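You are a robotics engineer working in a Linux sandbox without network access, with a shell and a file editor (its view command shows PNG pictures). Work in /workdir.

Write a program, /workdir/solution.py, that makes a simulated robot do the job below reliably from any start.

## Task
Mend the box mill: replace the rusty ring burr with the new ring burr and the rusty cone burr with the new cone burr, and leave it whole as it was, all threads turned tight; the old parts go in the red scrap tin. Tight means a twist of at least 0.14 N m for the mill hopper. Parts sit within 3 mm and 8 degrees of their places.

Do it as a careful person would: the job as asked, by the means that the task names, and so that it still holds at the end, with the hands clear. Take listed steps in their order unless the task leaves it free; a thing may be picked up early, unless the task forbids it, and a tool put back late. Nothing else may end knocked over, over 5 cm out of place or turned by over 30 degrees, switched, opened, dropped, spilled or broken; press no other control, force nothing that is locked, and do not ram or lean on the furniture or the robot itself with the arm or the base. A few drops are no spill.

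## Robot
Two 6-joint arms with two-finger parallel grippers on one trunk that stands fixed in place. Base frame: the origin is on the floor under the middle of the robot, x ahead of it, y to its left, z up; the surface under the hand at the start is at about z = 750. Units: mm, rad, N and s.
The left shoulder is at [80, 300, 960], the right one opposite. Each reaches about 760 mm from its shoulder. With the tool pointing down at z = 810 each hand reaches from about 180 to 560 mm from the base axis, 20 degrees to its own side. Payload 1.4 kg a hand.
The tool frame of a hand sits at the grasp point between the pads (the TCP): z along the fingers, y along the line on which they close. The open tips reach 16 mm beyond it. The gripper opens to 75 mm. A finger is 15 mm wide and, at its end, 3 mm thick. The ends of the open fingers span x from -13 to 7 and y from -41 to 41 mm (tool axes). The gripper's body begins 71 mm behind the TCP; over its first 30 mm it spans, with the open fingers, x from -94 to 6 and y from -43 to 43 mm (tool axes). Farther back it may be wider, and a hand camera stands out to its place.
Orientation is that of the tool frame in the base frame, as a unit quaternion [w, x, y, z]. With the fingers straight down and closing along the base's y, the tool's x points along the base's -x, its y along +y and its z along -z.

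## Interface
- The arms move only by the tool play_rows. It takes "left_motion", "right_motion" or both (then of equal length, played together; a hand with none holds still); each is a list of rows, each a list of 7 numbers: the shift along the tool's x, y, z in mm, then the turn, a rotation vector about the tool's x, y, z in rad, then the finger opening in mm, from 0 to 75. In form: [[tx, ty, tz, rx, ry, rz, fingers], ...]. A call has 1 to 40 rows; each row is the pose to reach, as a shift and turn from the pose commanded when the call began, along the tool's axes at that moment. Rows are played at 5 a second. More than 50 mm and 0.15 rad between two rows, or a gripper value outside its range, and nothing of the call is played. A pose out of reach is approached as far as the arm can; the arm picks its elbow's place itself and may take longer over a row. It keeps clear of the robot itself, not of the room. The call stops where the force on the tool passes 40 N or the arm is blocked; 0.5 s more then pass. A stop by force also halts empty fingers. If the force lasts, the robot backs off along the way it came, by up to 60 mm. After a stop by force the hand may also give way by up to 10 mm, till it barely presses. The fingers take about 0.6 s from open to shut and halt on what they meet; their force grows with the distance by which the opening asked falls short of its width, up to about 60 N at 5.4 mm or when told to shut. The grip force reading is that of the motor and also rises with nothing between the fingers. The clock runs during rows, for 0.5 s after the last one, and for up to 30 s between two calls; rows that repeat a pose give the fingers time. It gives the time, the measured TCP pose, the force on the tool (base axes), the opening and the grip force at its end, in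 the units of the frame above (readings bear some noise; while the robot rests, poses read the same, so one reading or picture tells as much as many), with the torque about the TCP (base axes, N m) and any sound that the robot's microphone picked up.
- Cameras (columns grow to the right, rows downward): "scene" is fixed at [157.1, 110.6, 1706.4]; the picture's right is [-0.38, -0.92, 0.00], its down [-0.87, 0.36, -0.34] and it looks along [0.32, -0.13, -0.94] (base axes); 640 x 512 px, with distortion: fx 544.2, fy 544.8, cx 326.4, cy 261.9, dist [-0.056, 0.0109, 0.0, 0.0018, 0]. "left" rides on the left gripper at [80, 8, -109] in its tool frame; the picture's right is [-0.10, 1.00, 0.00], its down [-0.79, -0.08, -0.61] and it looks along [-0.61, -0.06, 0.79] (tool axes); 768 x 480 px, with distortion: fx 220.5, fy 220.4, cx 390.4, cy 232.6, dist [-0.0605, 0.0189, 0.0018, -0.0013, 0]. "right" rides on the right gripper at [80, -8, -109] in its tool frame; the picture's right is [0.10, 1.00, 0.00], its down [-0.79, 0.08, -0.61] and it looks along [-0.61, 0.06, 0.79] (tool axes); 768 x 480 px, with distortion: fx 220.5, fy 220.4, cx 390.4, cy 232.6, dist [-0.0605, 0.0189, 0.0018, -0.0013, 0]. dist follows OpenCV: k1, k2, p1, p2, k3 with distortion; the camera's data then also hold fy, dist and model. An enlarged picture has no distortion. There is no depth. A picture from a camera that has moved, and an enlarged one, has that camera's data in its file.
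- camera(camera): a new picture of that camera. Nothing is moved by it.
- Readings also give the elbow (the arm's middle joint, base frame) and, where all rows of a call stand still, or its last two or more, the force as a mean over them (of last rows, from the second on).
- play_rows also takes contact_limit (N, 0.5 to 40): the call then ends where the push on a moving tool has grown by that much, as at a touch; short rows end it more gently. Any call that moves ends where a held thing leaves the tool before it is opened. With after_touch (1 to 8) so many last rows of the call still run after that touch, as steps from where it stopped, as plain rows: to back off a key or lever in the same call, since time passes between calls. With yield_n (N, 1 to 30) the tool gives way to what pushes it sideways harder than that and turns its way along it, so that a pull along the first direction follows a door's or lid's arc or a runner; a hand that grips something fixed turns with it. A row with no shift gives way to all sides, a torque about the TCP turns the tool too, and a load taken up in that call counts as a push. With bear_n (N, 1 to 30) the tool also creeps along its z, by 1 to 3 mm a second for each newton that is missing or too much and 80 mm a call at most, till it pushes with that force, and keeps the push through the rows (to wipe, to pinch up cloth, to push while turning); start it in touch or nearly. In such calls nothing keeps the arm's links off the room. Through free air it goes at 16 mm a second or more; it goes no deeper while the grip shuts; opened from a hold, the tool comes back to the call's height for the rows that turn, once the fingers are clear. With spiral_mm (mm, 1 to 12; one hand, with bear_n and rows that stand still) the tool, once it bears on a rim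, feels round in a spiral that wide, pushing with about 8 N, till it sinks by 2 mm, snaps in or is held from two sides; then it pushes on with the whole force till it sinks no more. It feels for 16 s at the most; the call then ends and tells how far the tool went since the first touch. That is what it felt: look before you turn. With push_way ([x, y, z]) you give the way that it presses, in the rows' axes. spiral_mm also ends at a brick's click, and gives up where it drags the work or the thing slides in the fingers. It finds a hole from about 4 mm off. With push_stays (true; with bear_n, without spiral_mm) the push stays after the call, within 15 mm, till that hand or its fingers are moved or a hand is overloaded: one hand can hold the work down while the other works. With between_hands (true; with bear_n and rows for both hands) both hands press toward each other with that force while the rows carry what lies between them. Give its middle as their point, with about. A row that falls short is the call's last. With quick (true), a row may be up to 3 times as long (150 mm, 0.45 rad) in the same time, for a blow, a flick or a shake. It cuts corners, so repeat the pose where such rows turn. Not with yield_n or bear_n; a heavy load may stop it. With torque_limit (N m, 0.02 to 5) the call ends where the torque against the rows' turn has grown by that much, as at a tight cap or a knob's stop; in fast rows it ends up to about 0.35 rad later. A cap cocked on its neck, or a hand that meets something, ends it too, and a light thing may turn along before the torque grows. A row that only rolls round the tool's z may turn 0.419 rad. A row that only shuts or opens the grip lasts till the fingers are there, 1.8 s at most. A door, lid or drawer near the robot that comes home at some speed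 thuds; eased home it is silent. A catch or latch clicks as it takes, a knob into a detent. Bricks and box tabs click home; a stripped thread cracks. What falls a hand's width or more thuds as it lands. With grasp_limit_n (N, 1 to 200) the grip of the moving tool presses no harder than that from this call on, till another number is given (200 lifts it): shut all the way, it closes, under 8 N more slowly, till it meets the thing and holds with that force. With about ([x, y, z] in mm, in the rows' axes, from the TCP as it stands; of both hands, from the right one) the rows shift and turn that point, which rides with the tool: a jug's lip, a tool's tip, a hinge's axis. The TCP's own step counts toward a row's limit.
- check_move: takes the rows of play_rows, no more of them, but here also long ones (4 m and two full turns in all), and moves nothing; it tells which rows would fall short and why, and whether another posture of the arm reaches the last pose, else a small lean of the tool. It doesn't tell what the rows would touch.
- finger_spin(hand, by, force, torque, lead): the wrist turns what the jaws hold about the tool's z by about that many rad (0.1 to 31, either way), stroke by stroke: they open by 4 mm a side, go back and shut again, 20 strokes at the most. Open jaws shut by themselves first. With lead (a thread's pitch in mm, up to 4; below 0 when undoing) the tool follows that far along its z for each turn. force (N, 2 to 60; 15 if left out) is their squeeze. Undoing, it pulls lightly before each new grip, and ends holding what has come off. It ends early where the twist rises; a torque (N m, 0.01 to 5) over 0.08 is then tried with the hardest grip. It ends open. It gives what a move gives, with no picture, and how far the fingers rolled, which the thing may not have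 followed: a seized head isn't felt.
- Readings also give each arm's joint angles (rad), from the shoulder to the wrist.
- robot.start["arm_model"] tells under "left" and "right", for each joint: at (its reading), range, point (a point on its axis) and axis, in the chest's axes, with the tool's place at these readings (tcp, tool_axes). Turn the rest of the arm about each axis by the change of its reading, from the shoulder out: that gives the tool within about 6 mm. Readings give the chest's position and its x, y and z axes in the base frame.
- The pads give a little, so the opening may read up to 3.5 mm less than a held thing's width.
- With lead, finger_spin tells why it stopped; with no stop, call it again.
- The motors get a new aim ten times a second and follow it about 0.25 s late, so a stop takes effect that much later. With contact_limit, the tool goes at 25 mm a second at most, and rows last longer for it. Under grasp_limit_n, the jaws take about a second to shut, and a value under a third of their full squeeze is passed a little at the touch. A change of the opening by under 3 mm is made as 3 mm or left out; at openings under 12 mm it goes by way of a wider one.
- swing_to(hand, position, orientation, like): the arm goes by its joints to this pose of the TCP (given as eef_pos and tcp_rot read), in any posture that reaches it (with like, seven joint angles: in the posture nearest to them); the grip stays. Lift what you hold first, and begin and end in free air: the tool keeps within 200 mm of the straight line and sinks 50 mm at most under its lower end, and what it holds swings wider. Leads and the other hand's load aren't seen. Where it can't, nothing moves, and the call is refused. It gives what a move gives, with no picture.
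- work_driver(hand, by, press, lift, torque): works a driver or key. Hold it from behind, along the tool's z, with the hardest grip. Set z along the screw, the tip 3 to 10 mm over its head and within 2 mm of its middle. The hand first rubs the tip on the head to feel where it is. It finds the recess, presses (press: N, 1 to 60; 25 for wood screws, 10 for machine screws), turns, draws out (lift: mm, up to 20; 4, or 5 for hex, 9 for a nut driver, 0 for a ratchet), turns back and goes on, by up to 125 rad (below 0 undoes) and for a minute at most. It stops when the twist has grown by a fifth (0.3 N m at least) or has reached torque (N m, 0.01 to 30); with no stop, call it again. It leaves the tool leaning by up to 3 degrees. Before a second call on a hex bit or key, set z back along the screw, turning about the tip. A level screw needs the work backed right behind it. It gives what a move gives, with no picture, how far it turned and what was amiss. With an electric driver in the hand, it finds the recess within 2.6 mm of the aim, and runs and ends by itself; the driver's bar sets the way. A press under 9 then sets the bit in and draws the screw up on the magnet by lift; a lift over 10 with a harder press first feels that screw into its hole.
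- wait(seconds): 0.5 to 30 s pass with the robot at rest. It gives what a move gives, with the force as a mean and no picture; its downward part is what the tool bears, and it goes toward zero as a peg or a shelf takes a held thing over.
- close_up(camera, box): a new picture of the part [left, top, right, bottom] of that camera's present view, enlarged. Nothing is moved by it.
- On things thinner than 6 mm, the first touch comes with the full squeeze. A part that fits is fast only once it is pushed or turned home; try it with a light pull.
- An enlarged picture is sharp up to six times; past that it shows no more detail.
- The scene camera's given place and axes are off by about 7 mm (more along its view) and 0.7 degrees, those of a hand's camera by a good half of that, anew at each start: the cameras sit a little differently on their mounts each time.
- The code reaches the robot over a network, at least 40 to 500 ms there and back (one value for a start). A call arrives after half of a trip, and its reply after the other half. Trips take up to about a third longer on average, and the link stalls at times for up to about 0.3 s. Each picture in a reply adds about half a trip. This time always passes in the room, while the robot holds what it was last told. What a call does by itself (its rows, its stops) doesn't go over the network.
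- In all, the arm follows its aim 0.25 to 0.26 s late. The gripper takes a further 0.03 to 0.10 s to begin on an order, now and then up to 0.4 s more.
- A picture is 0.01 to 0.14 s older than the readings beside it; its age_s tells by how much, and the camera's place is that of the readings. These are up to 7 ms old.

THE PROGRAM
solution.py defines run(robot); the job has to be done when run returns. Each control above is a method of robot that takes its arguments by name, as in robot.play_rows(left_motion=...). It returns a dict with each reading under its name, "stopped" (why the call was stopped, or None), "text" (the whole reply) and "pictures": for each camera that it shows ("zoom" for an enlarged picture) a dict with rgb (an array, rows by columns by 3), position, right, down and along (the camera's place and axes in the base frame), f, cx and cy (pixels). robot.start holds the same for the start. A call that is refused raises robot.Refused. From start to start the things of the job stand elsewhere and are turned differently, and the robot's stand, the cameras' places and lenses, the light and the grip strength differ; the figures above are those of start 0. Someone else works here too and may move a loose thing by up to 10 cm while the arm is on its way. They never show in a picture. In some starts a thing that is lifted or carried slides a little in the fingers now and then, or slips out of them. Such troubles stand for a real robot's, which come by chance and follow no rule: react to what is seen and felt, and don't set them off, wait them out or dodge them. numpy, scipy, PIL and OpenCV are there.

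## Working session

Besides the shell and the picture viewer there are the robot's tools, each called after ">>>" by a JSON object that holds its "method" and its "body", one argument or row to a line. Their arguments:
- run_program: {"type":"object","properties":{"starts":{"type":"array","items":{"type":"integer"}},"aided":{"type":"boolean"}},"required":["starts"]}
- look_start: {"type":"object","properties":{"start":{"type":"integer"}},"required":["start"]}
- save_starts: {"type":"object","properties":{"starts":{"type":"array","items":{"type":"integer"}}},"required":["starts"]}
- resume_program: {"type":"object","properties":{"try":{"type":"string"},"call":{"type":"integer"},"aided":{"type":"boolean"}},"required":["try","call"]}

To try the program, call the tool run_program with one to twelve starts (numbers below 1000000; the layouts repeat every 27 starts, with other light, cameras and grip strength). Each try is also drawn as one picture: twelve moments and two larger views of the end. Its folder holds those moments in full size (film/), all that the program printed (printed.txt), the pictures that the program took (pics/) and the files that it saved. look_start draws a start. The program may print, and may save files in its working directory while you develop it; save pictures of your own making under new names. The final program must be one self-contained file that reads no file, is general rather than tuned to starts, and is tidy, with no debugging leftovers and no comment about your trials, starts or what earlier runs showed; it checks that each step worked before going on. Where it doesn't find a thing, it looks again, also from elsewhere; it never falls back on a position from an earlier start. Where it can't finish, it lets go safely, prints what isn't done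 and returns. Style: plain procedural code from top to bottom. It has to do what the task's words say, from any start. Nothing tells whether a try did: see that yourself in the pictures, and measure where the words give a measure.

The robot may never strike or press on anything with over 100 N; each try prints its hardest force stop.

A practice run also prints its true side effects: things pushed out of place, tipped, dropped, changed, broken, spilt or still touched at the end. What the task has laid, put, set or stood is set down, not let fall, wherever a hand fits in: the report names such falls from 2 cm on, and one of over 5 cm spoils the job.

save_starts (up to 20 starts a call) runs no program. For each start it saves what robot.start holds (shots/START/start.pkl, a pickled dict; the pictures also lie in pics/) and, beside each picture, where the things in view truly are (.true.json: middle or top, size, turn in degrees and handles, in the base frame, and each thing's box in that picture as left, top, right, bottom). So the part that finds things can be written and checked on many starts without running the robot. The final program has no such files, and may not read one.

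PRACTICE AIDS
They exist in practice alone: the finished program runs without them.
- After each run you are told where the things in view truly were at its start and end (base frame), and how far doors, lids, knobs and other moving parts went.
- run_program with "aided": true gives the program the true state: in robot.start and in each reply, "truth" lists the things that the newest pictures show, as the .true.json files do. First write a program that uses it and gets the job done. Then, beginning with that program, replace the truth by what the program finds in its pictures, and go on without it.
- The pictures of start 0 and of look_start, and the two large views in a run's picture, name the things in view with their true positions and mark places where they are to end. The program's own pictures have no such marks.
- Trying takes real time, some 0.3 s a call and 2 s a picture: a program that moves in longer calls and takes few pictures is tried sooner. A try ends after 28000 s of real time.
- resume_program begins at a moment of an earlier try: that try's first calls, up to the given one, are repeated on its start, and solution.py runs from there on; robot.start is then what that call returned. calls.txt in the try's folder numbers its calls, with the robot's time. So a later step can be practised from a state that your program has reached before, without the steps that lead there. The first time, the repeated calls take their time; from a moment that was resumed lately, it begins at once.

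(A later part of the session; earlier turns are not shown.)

```bash
cd /workdir; grep -v -E "travel|spot|offsets" runs/024_start0/out.txt | sed -n '14,400p' | cut -c1-190
```

```text
[28]   rough board 0.88 moved [-0.8  1.1 -0.2  0.1 -0.3 -0.1] at [ 479.1 -202.4  749.8]
[31]   rough tin 0.6 moved [31.4 -0.3 -7.2 -0.6 -0.7  2.8] at [556.7  24.4 742.8]
Trouble: the tin is not where it was
[35]   rough tin 0.98 moved [ 0.9  0.4 -0.9  0.2  0.6 -0. ] at [562.5  10.8 753.7]
[37]   rough tin 0.98 moved [-3.3  2.4  3.1  0.1  0.2 -0.1] at [561.8  11.5 753.1]
[37] ===== find the crank 68.5
[39]   measure mill 0.76 moved [ 0.8 -1.   1.1 -0.2 -0.3 -0.2] at [472.9 221.7 751.1]
[40]   study crank 0.83 moved [  -0.2    0.3    0.4    0.9   -0.8 -179.9] at [472.  222.6 892.5]
[40] ===== set the new ring burr ready 71.6
[43]   rough board 0.82 moved [ 0.4  0.9 -0.2  0.  -0.1  0.2] at [ 479.5 -202.7  749.8]
[49]   candidates new ring [   1.32  475.38 -139.58  776.39    0.4 ] [   0.83  474.09 -141.01  779.23  171.98] [   0.77  481.08 -138.73  771.6    29.34] [   0.68  483.27 -136.47  763.37  174
[51]   measure new ring 0.81 moved [ 0.1 -1.   1.6  0.4 -0.1  0. ] at [ 475.5 -140.6  768. ]
[51] PLAN new ring right -> table 1.16 slant 10 | from [ 474. -142.  795.] tilt 11 q [ 1.41  0.69  1.51 -0.16] | to [319.  39. 777.] tilt 10 q [ 1.52  0.61  1.52 -0.13] lean 0
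[53]   measure new ring 0.81 moved [-0.4  1.6  0.2  0.3 -0.   0. ] at [ 475.1 -138.9  768.2]
[56]     shut new ring middle [ 475.  -139.   778.2] lean 1 | true [485.0, -137.0, 776.0] y27.0 t0 F [1.5, 0.2, 0.9] w 40.5
[59]   held new ring 0.77 moved [-0.3 -0.8 -0.1 -0.   0.3  0. ] at [ 473.8 -139.2  806.9]
[59] PLAN new ring right -> table 0.86 slant 10 | from [ 474. -140.  834.] tilt 11 q [ 1.34  0.81  1.5  -0.16] | to [320.  40. 777.] tilt 10 q [ 1.52  0.6   1.52 -0.13] lean 0
[61]   held new ring 0.52 moved [ 0.2  0.2 -0.2 -0.2 -0.1 -0. ] at [320.4  43.  795.5]
[63]     down new ring middle [321.6  39.7 764.4] lean 0 | true [330.0, 41.0, 760.0] y57.0 t1 F [-1.2, 1.3, 3.4] w 40.5
[66]   measure new ring 0.72 moved [ 1.5  0.5  5.   1.4  0.  -0. ] at [321.5  40.5 755. ]
[66]     left new ring middle [321.5  40.3 765. ] lean 1 | true [330.0, 41.0, 760.0] y57.0 t0 F [-2.2, -1.9, -2.8] w 62.4
[66] ===== set the new cone burr ready 120.3
[68]   rough board 0.93 moved [-0.3 -0.1  0.2  0.2  0.3  0. ] at [ 479.2 -202.7  750.2]
[74]   candidates new cone [   1.11  468.69 -215.42  783.02    1.82] [   0.75  516.03 -151.01  759.76   95.71] [  0.7  533.99 -56.37 760.31 106.04] [   0.69  450.91 -263.08  761.23   93.67]
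[76]   measure new cone 0.08 moved [-11.4  -7.9   2.8   1.8  -0.1  -0. ] at [ 457.1 -223.8  768.9]
[78]   measure new cone 0.25 moved [ 1.8  1.8 -3.2  0.3 -0.2 -1.6] at [ 514.7 -165.8  758.3]
[80]   measure new cone 0.03 moved [11.3  5.8 -2.9 -0.   0.  -0.2] at [539.  -35.4 762.1]
[86]   candidates new cone [   1.13  463.2  -244.29  783.8     1.4 ] [   0.91  451.29 -245.28  757.18  103.68] [   0.8   451.47 -145.13  762.19   98.05] [   0.79  450.49 -189.96  760.13   97
[88]   measure new cone 0.73 moved [-2.5 -0.3  1.5  1.6 -0.   0. ] at [ 461.  -244.8  768.3]
[88] PLAN new cone right -> table 1.25 slant 20 | from [ 457. -245.  808.] tilt 21 q [1.9  0.32 1.56 0.08] | to [340. 137. 789.] tilt 20 q [ 1.11  0.68  1.39 -0.44] lean 0
[90]   measure new cone 0.73 moved [ 0.6 -1.1 -0.9 -0.2 -0.1 -0. ] at [ 461.6 -245.9  767.4]
[92]     shut new cone middle [ 461.2 -246.   784.4] lean 1 | true [472.0, -242.0, 783.0] y-170.0 t1 F [0.7, 0.2, 1.1] w 14.1
[95]   held new cone 0.69 moved [-1.2  0.2  0.1  0.3  0.1  0. ] at [ 460.  -246.3  806.5]
[95] PLAN new cone right -> table 1.09 slant 20 | from [ 456. -247.  846.] tilt 21 q [1.84 0.46 1.57 0.08] | to [339. 137. 789.] tilt 20 q [ 1.11  0.68  1.4  -0.44] lean 0
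[97]   held new cone 0.62 moved [-0.  -1.1  0.5 -0.7 -0.1 -0. ] at [342.  137.9 793.8]
[99]     down new cone middle [340.3 142.5 773.3] lean 1 | true [349.0, 143.0, 767.0] y-89.0 t1 F [-5.9, -7.6, 3.2] w 14.1
[102]   measure new cone 0.66 moved [ 1.6  4.6  7.2  2.1 -0.3  0. ] at [341.6 144.6 757.2]
[102]     left new cone middle [341.5 144.  774.1] lean 2 | true [349.0, 143.0, 767.0] y-89.0 t0 F [2.4, 2.8, -0.3] w 36.1
[102] ===== take the crank off 196.9
[102] PLAN crank left -> table 2.53 slant 10 | from [471. 222. 913.] tilt 10 q [1.3  1.12 1.64 0.44] | to [354. 308. 771.] tilt 10 q [2.22 0.44 1.71 0.91] lean 0
[106]   measure mill 0.74 moved [ 0.6  1.1 -0.9  0.4  0.1  0.6] at [473.5 222.8 750.2]
[109]     shut crank in mill [ -0.4  -0.4 141. ] lean 0.0 | mill [465.0, 223.0, 826.0] y-122.0 | true [447.0, 194.0, 906.0] y-122.0 t0 F [0.3, 0.1, 0.5] w 18.3
   [110] play_rows> heard: pop
[112]   held crank 0.82 moved [-1.  -0.3 -0.1  0.2 -0.2 -0.4] at [471.8 222.  916.3]
[112] PLAN crank left -> table 1.98 slant 10 | from [471. 222. 937.] tilt 10 q [1.18 1.24 1.66 0.45] | to [354. 309. 771.] tilt 10 q [2.22 0.44 1.7  0.92] lean 0
[114]   held crank 0.91 moved [ 0.2 -0.1 -0.2 -0.2  0.3 -0.2] at [357.4 309.9 793.5]
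[116]     down crank middle [360.2 280.4 759.2] lean 0 | true [356.0, 278.0, 765.0] y-80.0 t1 F [-1.0, 1.0, 3.2] w 18.3
[119]   measure crank 0.84 moved [ 0.5  1.2 -0.2  0.5  0.4  0.4] at [355.3 310.8 749.8]
[119]     left crank middle [360.7 281.2 759.5] lean 1 | true [356.0, 278.0, 765.0] y-80.0 t0 F [0.4, 0.3, -1.1] w 40.5
[119] ===== unscrew the hopper 225.5
[119] stroke 100 10
[122]   measure mill 0.91 moved [-1.8 -1.  -0.3 -0.3  0.3 -0.7] at [471.7 221.8 749.9]
[123]   measure mill 0.92 moved [-0.2  0.1  0.   0.   0.   0. ] at [471.5 221.8 749.9]
[127]     turned hopper in mill [ 0.2  0.3 86.1] lean 0.0 | mill [465.0, 223.0, 826.0] y-122.0 | true [465.0, 223.0, 861.0] y75.0 t0 F [-7.1, 0.2, -1.3] w 55.6
[131]   measure mill 0.87 moved [-0.1  0.4  0.2  0.  -0.1  0.1] at [471.4 222.2 750.1]
[136]     turned hopper in mill [ 0.   0.2 87.2] lean 0.0 | mill [465.0, 223.0, 826.0] y-122.0 | true [465.0, 223.0, 862.0] y-85.0 t0 F [-6.1, 1.6, -1.7] w 56.8
[140]   measure mill 0.88 moved [ 0.5  0.9 -0.3 -0.   0.   0.3] at [471.9 223.1 749.8]
[145]     turned hopper in mill [ 0.   0.2 88.3] lean 0.0 | mill [465.0, 223.0, 826.0] y-122.0 | true [465.0, 223.0, 863.0] y115.0 t0 F [7.5, -2.4, 0.3] w 57.1
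[149]   measure mill 0.88 moved [-0.6 -0.9  0.1  0.1  0.1 -0.3] at [471.3 222.2 749.9]
[152]     turned hopper in mill [ 0.2  0.  89. ] lean 0.0 | mill [465.0, 223.0, 826.0] y-122.0 | true [465.0, 223.0, 864.0] y-87.0 t0 F [3.2, -0.6, -0.3] w 55.7
[153]     pulled 4.7 hopper in mill [ 0.2  0.  89. ] lean 0.0 | mill [465.0, 223.0, 826.0] y-122.0 | true [464.0, 223.0, 869.0] y-86.0 t0 F [-8.7, 1.8, -2.9] w 55.7
[157]   measure mill 0.89 moved [ 0.1  0.6 -0.4 -0.1  0.   0.1] at [471.4 222.8 749.6]
[160]     turned hopper in mill [ 0.2  0.3 89. ] lean 0.0 | mill [464.0, 220.0, 826.0] y-85.0 | true [464.0, 220.0, 864.0] y-48.0 t0 F [-0.8, 1.1, 0.2] w 56.0
[161]     pulled 4.5 hopper in mill [ 0.2  0.3 89. ] lean 0.0 | mill [464.0, 220.0, 826.0] y-85.0 | true [463.0, 220.0, 869.0] y-43.0 t1 F [-5.2, 0.0, -3.4] w 55.9
[165]   measure mill 0.2 moved [ 0.7  0.1  2.1  0.  -0.3 -0.4] at [472.1 222.9 751.7]
Trouble: the mill is not where it was
[168]   rough mill 0.87 moved [-0.3 -0.3 -0.8  0.   0.2 -0.1] at [470.  220.  749.7]
[168] stroke 100 10
[170]   measure mill 0.8 moved [-0.2 -3.4  0.3 -0.4 -0.1 -0.1] at [471.4 219.3 750.3]
[172]   measure mill 0.79 moved [ 0.7 -0.5  1.7 -0.1 -0.  -0.1] at [472.2 218.8 752. ]
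[176]     turned hopper in mill [-0.2  0.7 89. ] lean 0.0 | mill [464.0, 220.0, 826.0] y-85.0 | true [464.0, 220.0, 864.0] y15.0 t1 F [0.4, -0.4, 0.9] w 56.6
[177]     pulled 5.3 hopper in mill [-0.2  0.7 89. ] lean 0.0 | mill [464.0, 220.0, 826.0] y-85.0 | true [464.0, 220.0, 869.0] y15.0 t1 F [-3.2, 1.0, -2.1] w 56.6
[180] ===== take the hopper off 341.0
[180] PLAN hopper left -> table 1.98 slant 15 | from [470. 220. 880.] tilt 15 q [ 1.53  0.84  1.55 -0.08] | to [419.  82. 789.] tilt 15 q [ 1.67  0.58  1.45 -0.51] lean 0
[182]   measure mill 0.82 moved [-0.1  0.7 -1.7  0.4 -0.4  0.4] at [472.1 219.5 750.3]
[185]     shut hopper in mill [-0.7  0.  89. ] lean 0.0 | mill [464.0, 220.0, 826.0] y-85.0 | true [464.0, 220.0, 864.0] y15.0 t0 F [-1.9, 1.3, -0.2] w 57.1
[188]   held hopper 0.75 moved [-0.8 -0.8 -0.6 -0.2 -0.2  0. ] at [469.5 220.3 914.8]
[188] PLAN hopper left -> table 1.39 slant 15 | from [468. 221. 954.] tilt 15 q [ 1.29  1.13  1.56 -0.07] | to [419.  81. 789.] tilt 15 q [ 1.65  0.59  1.45 -0.5 ] lean 0
[190]   held hopper 0.72 moved [ 0.4 -0.4 -0.3 -0.1 -0.2 -0. ] at [424.9  79.7 793.9]
[192]     down hopper middle [419.6  80.  776.2] lean 0 | true [413.0, 82.0, 776.0] y-31.0 t1 F [-2.5, 1.2, 2.1] w 57.1
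[195]   measure hopper 0.88 moved [ 0.1 -0.5  1.5 -1.  -0.3  0. ] at [420.1  79.5 751.5]
[195]     left hopper middle [420.   80.  776.5] lean 1 | true [413.0, 82.0, 775.0] y-31.0 t0 F [-1.9, 1.1, -0.9] w 75.0
[195] ===== put the rusty cone burr in the tin 362.7
[195] PLAN rusty cone left -> tin 2.42 slant 20 | from [466. 221. 876.] tilt 20 q [ 1.69  0.68  1.55 -0.1 ] | to [528.  13. 795.] tilt 20 q [ 0.82  0.87  1.58 -0.02] lean 0
[197]   measure mill 0.79 moved [-0.7 -0.   0.5  0.   0.2 -0. ] at [471.4 219.5 750.8]
[199]     shut rusty cone in mill [-0.4  0.1 85. ] lean 0.0 | mill [464.0, 220.0, 826.0] y-85.0 | true [464.0, 220.0, 852.0] y-85.0 t0 F [-1.6, 0.0, -0.2] w 13.4
[202]   held rusty cone 0.72 moved [-1.1 -0.1 -0.9  0.1 -0.2  0. ] at [469.2 219.4 916. ]
[202] PLAN rusty cone left -> tin 0.85 slant 20 | from [464. 220. 955.] tilt 20 q [ 1.45  0.99  1.55 -0.1 ] | to [528.  27. 793.] tilt 20 q [ 0.89  0.84  1.57 -0.04] lean 0
[204]   measure tin 0.97 moved [-0.8  0.3  2.8 -0.3 -0.3  0.1] at [561.   11.9 752.8]
[205]   held rusty cone 0.66 moved [-0.  -0.  -1.4 -0.1 -0.1 -0. ] at [534.4  26.1 797. ]
[208]     down rusty cone middle [532.6  24.3 774.3] lean 1 | true [526.0, 28.0, 771.0] y-98.0 t0 F [3.9, -1.9, 1.3] w 13.3
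[211]   measure rusty cone 0.76 moved [ 2.2 -0.4  4.9 -0.9 -0.4  0. ] at [534.2  25.  758.9]
[211]     left rusty cone middle [534.   25.3 775.9] lean 1 | true [526.0, 28.0, 771.0] y-98.0 t0 F [3.5, -0.8, -0.7] w 36.3
[211] ===== put the rusty ring burr in the tin 386.7
[211] PLAN rusty ring left -> tin 2.45 slant 30 | from [466. 220. 862.] tilt 30 q [ 1.95  0.36  1.59 -0.01] | to [571.   1. 783.] tilt 30 q [ 0.83  0.65  1.53 -0.11] lean 0
[213]   measure mill 0.79 moved [-0.3 -0.9 -0.7 -0.2 -0.1 -0.1] at [471.1 218.6 750.1]
[215]     shut rusty ring in mill [-0.6  0.4 85. ] lean 0.0 | mill [464.0, 220.0, 826.0] y-85.0 | true [464.0, 220.0, 845.0] y-88.0 t0 F [-0.2, 0.1, 2.0] w 39.8
[218]   held rusty ring 0.66 moved [-0.3 -0.5 -0.7 -0.  -0.7  0. ] at [469.5 218.5 915.4]
[218] PLAN rusty ring left -> tin 1.44 slant 30 | from [465. 219. 942.] tilt 30 q [ 1.74  0.66  1.59 -0.  ] | to [572.  14. 783.] tilt 30 q [0.88 0.63 1.61 0.03] lean 0
[220]   measure tin 0.96 moved [ 0.2 -0.8  0.  -0.2 -0.1 -0.1] at [561.2  11.  752.8]
[221]   held rusty ring 0.64 moved [-0.2  0.1  0.1  0.1  0.1  0. ] at [576.4  12.9 802.3]
[224]     down rusty ring middle [576.3  10.5 767.2] lean 0 | true [569.0, 15.0, 764.0] y-103.0 t1 F [-6.4, 4.1, 1.4] w 39.8
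[227]   measure rusty ring 0.68 moved [ 1.2 -0.6  3.9 -1.  -0.7  0. ] at [577.3  11.2 757.9]
[227]     left rusty ring middle [577.2  11.3 767.9] lean 1 | true [569.0, 15.0, 764.0] y-103.0 t0 F [-3.3, 2.0, -1.2] w 61.7
[227] ===== fit the new ring burr 412.4
[227] PLAN new ring left -> mill 1.27 slant 15 | from [320.  42. 782.] tilt 14 q [ 1.94  0.45  1.52 -0.29] | to [468. 220. 862.] tilt 15 q [ 1.59  0.77  1.55 -0.09] lean 0
[229]   measure new ring 0.76 moved [14.2 -3.3 -3.1 -2.6 -0.2 -0. ] at [335.7  37.2 751.9]
[231]   measure new ring 0.76 moved [ 0.4 -0.  -0.2 -0.  -0.1  0. ] at [336.1  37.2 751.7]
[234]     shut new ring middle [336.1  37.4 761.7] lean 1 | true [329.0, 41.0, 760.0] y57.0 t0 F [0.0, 0.0, -0.4] w 40.5
[237]   held new ring 0.63 moved [-1.1  0.4 -0.  -0.2  0.6 -0. ] at [334.4  37.6 791.4]
[237] PLAN new ring left -> mill 1.02 slant 15 | from [333.  41. 817.] tilt 16 q [ 1.89  0.54  1.48 -0.32] | to [468. 220. 860.] tilt 16 q [ 1.6   0.76  1.56 -0.09] lean 0
[239]   measure mill 0.9 moved [ 0.9 -0.2  0.5  0.2 -0.1 -0.1] at [472.1 218.4 750.6]
[240]   held new ring 0.81 moved [-0.6  0.2  0.5  0.2  0.2 -0. ] at [469.2 219.5 919.3]
[243]   measure mill 0.77 moved [-1.1 -0.7 -0.7 -0.1  0.1 -0.1] at [471.  217.7 749.9]
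[244]   held new ring 0.76 moved [ 0.1 -0.  -0.  -0.  -0.1  0. ] at [471.2 217.6 856.2]
[246]     over new ring in mill [-0.5 -0.1 98.9] lean 0.2 | mill [464.0, 220.0, 826.0] y-85.0 | true [464.0, 220.0, 859.0] y103.0 t0 F [1.7, 0.4, 0.1] w 40.5
[247]     sunk new ring in mill [ 0.3  1.2 92.4] lean 0.3 | mill [464.0, 220.0, 826.0] y-85.0 | true [465.0, 219.0, 853.0] y103.0 t0 F [-3.1, -0.2, 4.9] w 40.5
[252]   measure mill 0.84 moved [-0.1  0.7 -0.  -0.1  0.1  0.1] at [470.9 218.4 749.8]
[253]   held new ring 0.79 moved [ 0.   0.   0.   0.  -0.1  0. ] at [470.6 217.9 853.4]
[256]     over new ring in mill [ -0.2   0.3 100.3] lean 0.4 | mill [464.0, 220.0, 826.0] y-85.0 | true [464.0, 219.0, 860.0] y102.0 t0 F [0.0, -0.4, -0.2] w 40.5
[257]     sunk new ring in mill [ 0.5 -0.3 92.4] lean 0.2 | mill [464.0, 220.0, 826.0] y-85.0 | true [465.0, 219.0, 853.0] y102.0 t0 F [2.6, -0.4, 5.4] w 40.5
[262]   measure mill 0.8 moved [-0.2  0.   0.2  0.1  0.   0. ] at [470.7 218.4 750. ]
[263]   held new ring 0.81 moved [ 0.   0.   0.  -0.  -0.1  0. ] at [469.7 218.6 852. ]
[266]     over new ring in mill [  1.    0.6 100.4] lean 0.2 | mill [464.0, 220.0, 826.0] y-85.0 | true [465.0, 221.0, 861.0] y102.0 t0 F [0.0, 0.4, -0.1] w 40.5
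[267]     sunk new ring in mill [ 1.8  0.1 92.4] lean 0.6 | mill [464.0, 220.0, 826.0] y-85.0 | true [466.0, 220.0, 853.0] y102.0 t0 F [2.1, 0.7, 5.6] w 40.5
[272]   measure mill 0.85 moved [ 0.5  0.6  0.3 -0.1 -0.1  0. ] at [471.2 219.  750.3]
[273]   held new ring 0.79 moved [ 0.1 -0.  -0.1 -0.1 -0.3  0. ] at [471.3 219.1 853.5]
[274]     over new ring in mill [ -1.4   0.4 100.1] lean 0.0 | mill [464.0, 220.0, 826.0] y-85.0 | true [463.0, 220.0, 861.0] y102.0 t0 F [3.5, -0.5, -1.1] w 40.5
[275]     sunk new ring in mill [ 0.1  0.3 87.2] lean 0.8 | mill [464.0, 220.0, 826.0] y-85.0 | true [465.0, 220.0, 848.0] y102.0 t0 F [-0.6, -0.1, -0.7] w 40.5
[278]   measure mill 0.79 moved [ 0.6 -0.2  0.  -0.1 -0.1 -0.1] at [471.8 218.8 750.3]
[279]   measure new ring 0.85 moved [ 0.2  0.3  0.2  0.  -0.2  0. ] at [471.4 219.5 835.6]
[279]     left new ring in mill [-0.5  0.6 85.2] lean 0.2 | mill [464.0, 220.0, 826.0] y-85.0 | true [464.0, 220.0, 845.0] y102.0 t0 F [-0.7, 0.2, -2.1] w 62.4
[279] ===== fit the new cone burr 463.7
[279] PLAN new cone left -> mill 2.0 slant 10 | from [340. 144. 797.] tilt 9 q [ 2.05  0.53  1.58 -0.19] | to [469. 220. 875.] tilt 10 q [ 1.42  0.96  1.56 -0.08] lean 1
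[281]   measure new cone 0.74 moved [12.7 -2.3 -4.6 -3.   0.2 -0. ] at [354.3 142.3 752.5]
[283]   measure new cone 0.8 moved [-0.6 -1.1 -0.3 -0.5  0.1 -0. ] at [353.8 141.2 752.3]
[285]     shut new cone middle [353.8 141.6 769.3] lean 1 | true [349.0, 142.0, 767.0] y-90.0 t1 F [-2.5, -0.2, 0.4] w 14.1
[288]   held new cone 0.73 moved [-0.8 -0.5 -0.8  0.2 -0.1  0. ] at [353.1 141.2 791.1]
[288] PLAN new cone left -> mill 2.12 slant 9 | from [351. 144. 830.] tilt 10 q [ 1.97  0.65  1.51 -0.22] | to [468. 220. 875.] tilt 10 q [1.42 0.97 1.58 0.09] lean 1
[290]   measure mill 0.83 moved [ 0.9 -0.1  0.8  0.2 -0.   0. ] at [472.7 218.7 751.1]
[291]   held new cone 0.76 moved [ 0.3  0.1 -0.2  0.3 -0.2  0. ] at [470.7 219.3 919.9]
[293]   measure mill 0.83 moved [ 0.2 -0.  -0.  -0.  -0.   0. ] at [472.9 218.7 751.1]
[294]   held new cone 0.75 moved [-0.2 -0.1  0.2 -0.2  0.1 -0. ] at [471.2 218.8 913.5]
[295]     over new cone in mill [ -1.   -0.1 157.2] lean 0.3 | mill [464.0, 220.0, 826.0] y-85.0 | true [466.0, 221.0, 924.0] y-54.0 t1 F [9.5, -1.0, 1.4] w 14.1
[296]     sunk new cone in mill [ -2.5  -0.6 140.4] lean 0.2 | mill [464.0, 220.0, 826.0] y-85.0 | true [464.0, 220.0, 907.0] y-54.0 t1 F [0.6, 0.4, 0.1] w 14.1
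[297]     sunk new cone in mill [-2.5  0.4 85.4] lean 0.5 | mill [464.0, 220.0, 826.0] y-85.0 | true [464.0, 220.0, 853.0] y-54.0 t1 F [-5.0, 1.0, 0.3] w 14.1
[300]   measure mill 0.84 moved [-1.4 -0.3 -0.7 -0.1  0.2 -0.1] at [471.5 218.4 750.4]
[301]   measure new cone 0.66 moved [-0.6  0.2  1.5 -0.3 -0.  -0. ] at [470.6 218.9 836.9]
[301]     left new cone in mill [-1.1  0.3 86.5] lean 0.3 | mill [464.0, 220.0, 826.0] y-85.0 | true [464.0, 220.0, 852.0] y-54.0 t0 F [-1.6, 0.9, -1.1] w 36.3
[301] ===== screw the hopper on tight 490.1
[301] PLAN hopper left -> mill 0.82 slant 15 | from [418.  82. 790.] tilt 16 q [ 1.69  0.55  1.46 -0.43] | to [468. 219. 878.] tilt 15 q [1.54 0.84 1.62 0.18] lean 0
[303]   measure hopper 0.88 moved [-0.2 -0.4 -0.1  0.  -0.1  0. ] at [420.   79.1 751.4]
[305]     shut hopper middle [419.8  79.5 776.4] lean 1 | true [414.0, 82.0, 775.0] y-31.0 t0 F [-0.2, 0.4, 0.6] w 56.7
[308]   held hopper 0.68 moved [-0.3 -0.4 -0.7 -0.1  0.  -0. ] at [419.3  78.8 789.8]
[308] PLAN hopper left -> mill 0.61 slant 15 | from [417.  82. 828.] tilt 15 q [ 1.62  0.69  1.46 -0.43] | to [467. 219. 877.] tilt 15 q [1.54 0.84 1.63 0.18] lean 0
[310]   measure mill 0.87 moved [ 1.2  0.5  0.6 -0.  -0.1  0.2] at [472.7 218.9 751. ]
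[311]   held hopper 0.71 moved [-0.3 -0.1  0.2 -0.1  0.  -0. ] at [468.8 217.9 916.8]
[315]   measure mill 0.9 moved [-0.6  0.2 -0.9  0.1  0.1 -0.1] at [472.1 219.1 750.1]
[316]   held hopper 0.71 moved [ 0.1  0.1 -0.1  0.1 -0.   0. ] at [474.2 220.  874. ]
[319]     over hopper in mill [ -1.1   0.5 116.9] lean 0.2 | mill [464.0, 220.0, 826.0] y-85.0 | true [464.0, 222.0, 893.0] y24.0 t1 F [-1.4, 1.2, -1.2] w 56.7
[320]     sunk hopper in mill [ -0.5  -0.7 102.6] lean 0.1 | mill [464.0, 220.0, 826.0] y-85.0 | true [465.0, 220.0, 878.0] y24.0 t1 F [-1.0, 0.3, -1.1] w 56.7
[321]     sunk hopper in mill [-0.6 -0.8 88. ] lean 0.2 | mill [464.0, 220.0, 826.0] y-85.0 | true [464.0, 220.0, 864.0] y24.0 t0 F [0.8, -0.8, 3.0] w 56.7
[324]   measure mill 0.89 moved [-0.9 -1.2 -0.7 -0.1  0.  -0.2] at [471.1 217.9 749.4]
[325]   measure hopper 0.76 moved [ 0.4  0.  -0.2 -0.1 -0.5  0. ] at [471.1 218.2 838.2]
[325]     left hopper in mill [-0.   0.3 88.8] lean 0.5 | mill [464.0, 220.0, 826.0] y-85.0 | true [464.0, 220.0, 864.0] y24.0 t0 F [-7.0, 1.6, -2.7] w 74.8
[325] stroke 100 10
[327]   measure mill 0.86 moved [ 1.6  2.1  0.6  0.4 -0.1  0.2] at [472.7 220.  750. ]
[329]   measure mill 0.87 moved [-0.4  0.1 -0.1  0.   0.2  0.1] at [472.3 220.2 749.9]
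[333]     turned -3.50 None hopper in mill [-0.2 -0.5 87.9] lean 0.0 | mill [464.0, 220.0, 826.0] y-85.0 | true [464.0, 220.0, 863.0] y-177.0 t0 F [-5.9, 0.2, 0.1] w 56.8
[337]   measure mill 0.87 moved [-1.  -0.2 -0.2  0.   0.1 -0. ] at [471.2 220.  749.7]
[342]     turned -3.49 None hopper in mill [-0.1 -0.4 86.8] lean 0.0 | mill [464.0, 220.0, 826.0] y-85.0 | true [464.0, 220.0, 862.0] y-17.0 t0 F [-8.3, 0.7, -0.4] w 57.0
[346]   measure mill 0.86 moved [ 0.1 -1.3 -0.4  0.  -0.  -0.3] at [471.3 218.7 749.3]
[351]     turned -3.49 None hopper in mill [-0.2 -0.5 85.7] lean 0.0 | mill [464.0, 220.0, 826.0] y-85.0 | true [464.0, 220.0, 861.0] y143.0 t0 F [-5.1, 0.7, -0.6] w 55.6
[355]   measure mill 0.88 moved [ 0.7  0.3  0.1 -0.  -0.2  0. ] at [472.  219.  749.4]
[358]     turned -1.28 None hopper in mill [-0.4 -0.5 85.3] lean 0.0 | mill [464.0, 220.0, 826.0] y-85.0 | true [464.0, 220.0, 860.0] y69.0 t0 F [-8.5, 0.6, 0.0] w 57.0
[359]     turned -0.49 None hopper in mill [-0.4 -0.5 85.1] lean 0.0 | mill [464.0, 220.0, 826.0] y-85.0 | true [464.0, 220.0, 860.0] y41.0 t0 F [1.3, -1.3, 1.4] w 57.0
[360]   measure mill 0.9 moved [-0.6  0.5  0.4 -0.4 -0.1  0.2] at [471.4 219.5 749.7]
   [361] play_rows> stopped in row 12 (left hand): the torque grew by the amount asked; the commanded pose is now the measured one
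[361]     turned -0.38 stopped in row 12 (left hand): the torque grew by the amount asked; the commanded pose is now the measured one hopper in mill [-0.6  0.  85. ] lean 0.0 | mill [463.0, 
[362]   measure mill 0.85 moved [-1.4  0.8  0.1 -0.3 -0.1 -1.8] at [469.9 220.4 749.9]
   [363] play_rows> stopped in row 3 (left hand): the torque grew by the amount asked; the commanded pose is now the measured one
[363]     turned -0.00 stopped in row 3 (left hand): the torque grew by the amount asked; the commanded pose is now the measured one hopper in mill [-0.8  0.5 85. ] lean 0.0 | mill [462.0, 2
[364]   measure mill 0.84 moved [ 0.1  0.2 -0.   0.  -0.  -0.5] at [470.  220.6 749.9]
[367]   measure mill 0.86 moved [0.2 0.6 0.2 0.1 0.  0.1] at [470.2 221.2 750.1]
[368]   measure hopper 0.87 moved [ 0.2  0.   0.2 -0.1 -0.1 -0. ] at [469.7 221.7 835.2]
[368] left 0.54
[368] ===== push the crank on 594.0
[368] PLAN crank left -> mill 2.21 slant 5 | from [355. 311. 771.] tilt 5 q [2.18 0.55 1.49 1.29] | to [469. 223. 913.] tilt 5 q [1.35 1.23 1.47 1.44] lean 1
[371]   measure crank 0.84 moved [-0.1 -0.6 -0.1 -0.3 -0.6 -0.2] at [355.2 310.2 749.7]
[373]     shut crank middle [360.4 280.6 759.6] lean 0 | true [356.0, 278.0, 765.0] y-81.0 t0 F [0.3, 0.2, 0.8] w 18.3
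[376]   held crank 0.9 moved [-0.1  0.1 -0.3 -0.1  0.3 -0.3] at [354.4 310.6 788.9]
[376] PLAN crank left -> mill 1.1 slant 5 | from [354. 311. 811.] tilt 5 q [2.15 0.69 1.48 1.3 ] | to [469. 223. 913.] tilt 5 q [1.36 1.23 1.47 1.46] lean 1
[378]   measure mill 0.93 moved [ 0.2 -0.3  0.5  0.6  0.2 -0.2] at [470.4 220.9 750.6]
[379]   held crank 0.88 moved [ 0.  -0.1  0.  -0.4 -0.1 -0.1] at [467.6 221.3 919.7]
[382]   measure mill 0.92 moved [ 0.1 -0.7 -0.1  0.  -0.  -0.2] at [470.5 220.2 750.5]
[383]   held crank 0.86 moved [ 0.   0.  -0.   0.1  0.   0. ] at [470.1 221.5 913.5]
[386]     over crank in mill [  0.8   0.  156.8] lean 0.3 | mill [462.0, 222.0, 826.0] y-87.0 | true [465.0, 187.0, 922.0] y-87.0 t1 F [7.6, -0.6, 0.7] w 18.3
[387]     sunk crank in mill [ -0.2  -2.1 144.7] lean 0.4 | mill [462.0, 222.0, 826.0] y-87.0 | true [464.0, 187.0, 910.0] y-87.0 t1 F [0.3, -0.1, -0.3] w 18.3
   [388] play_rows> heard: snap
[393]   measure mill 0.79 moved [-0.3  0.1  0.1  0.   0.  -0.1] at [470.2 220.3 750.6]
[394]   measure crank 0.83 moved [0.  0.2 0.4 0.2 0.2 0.2] at [469.6 219.7 892. ]
[394]     left crank in mill [ -0.5  -0.7 141.4] lean 0.3 | mill [462.0, 222.0, 826.0] y-87.0 | true [464.0, 187.0, 906.0] y-87.0 t0 F [-2.1, 1.8, -1.2] w 40.5
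The mill is mended and the old burrs are in the tin.
```

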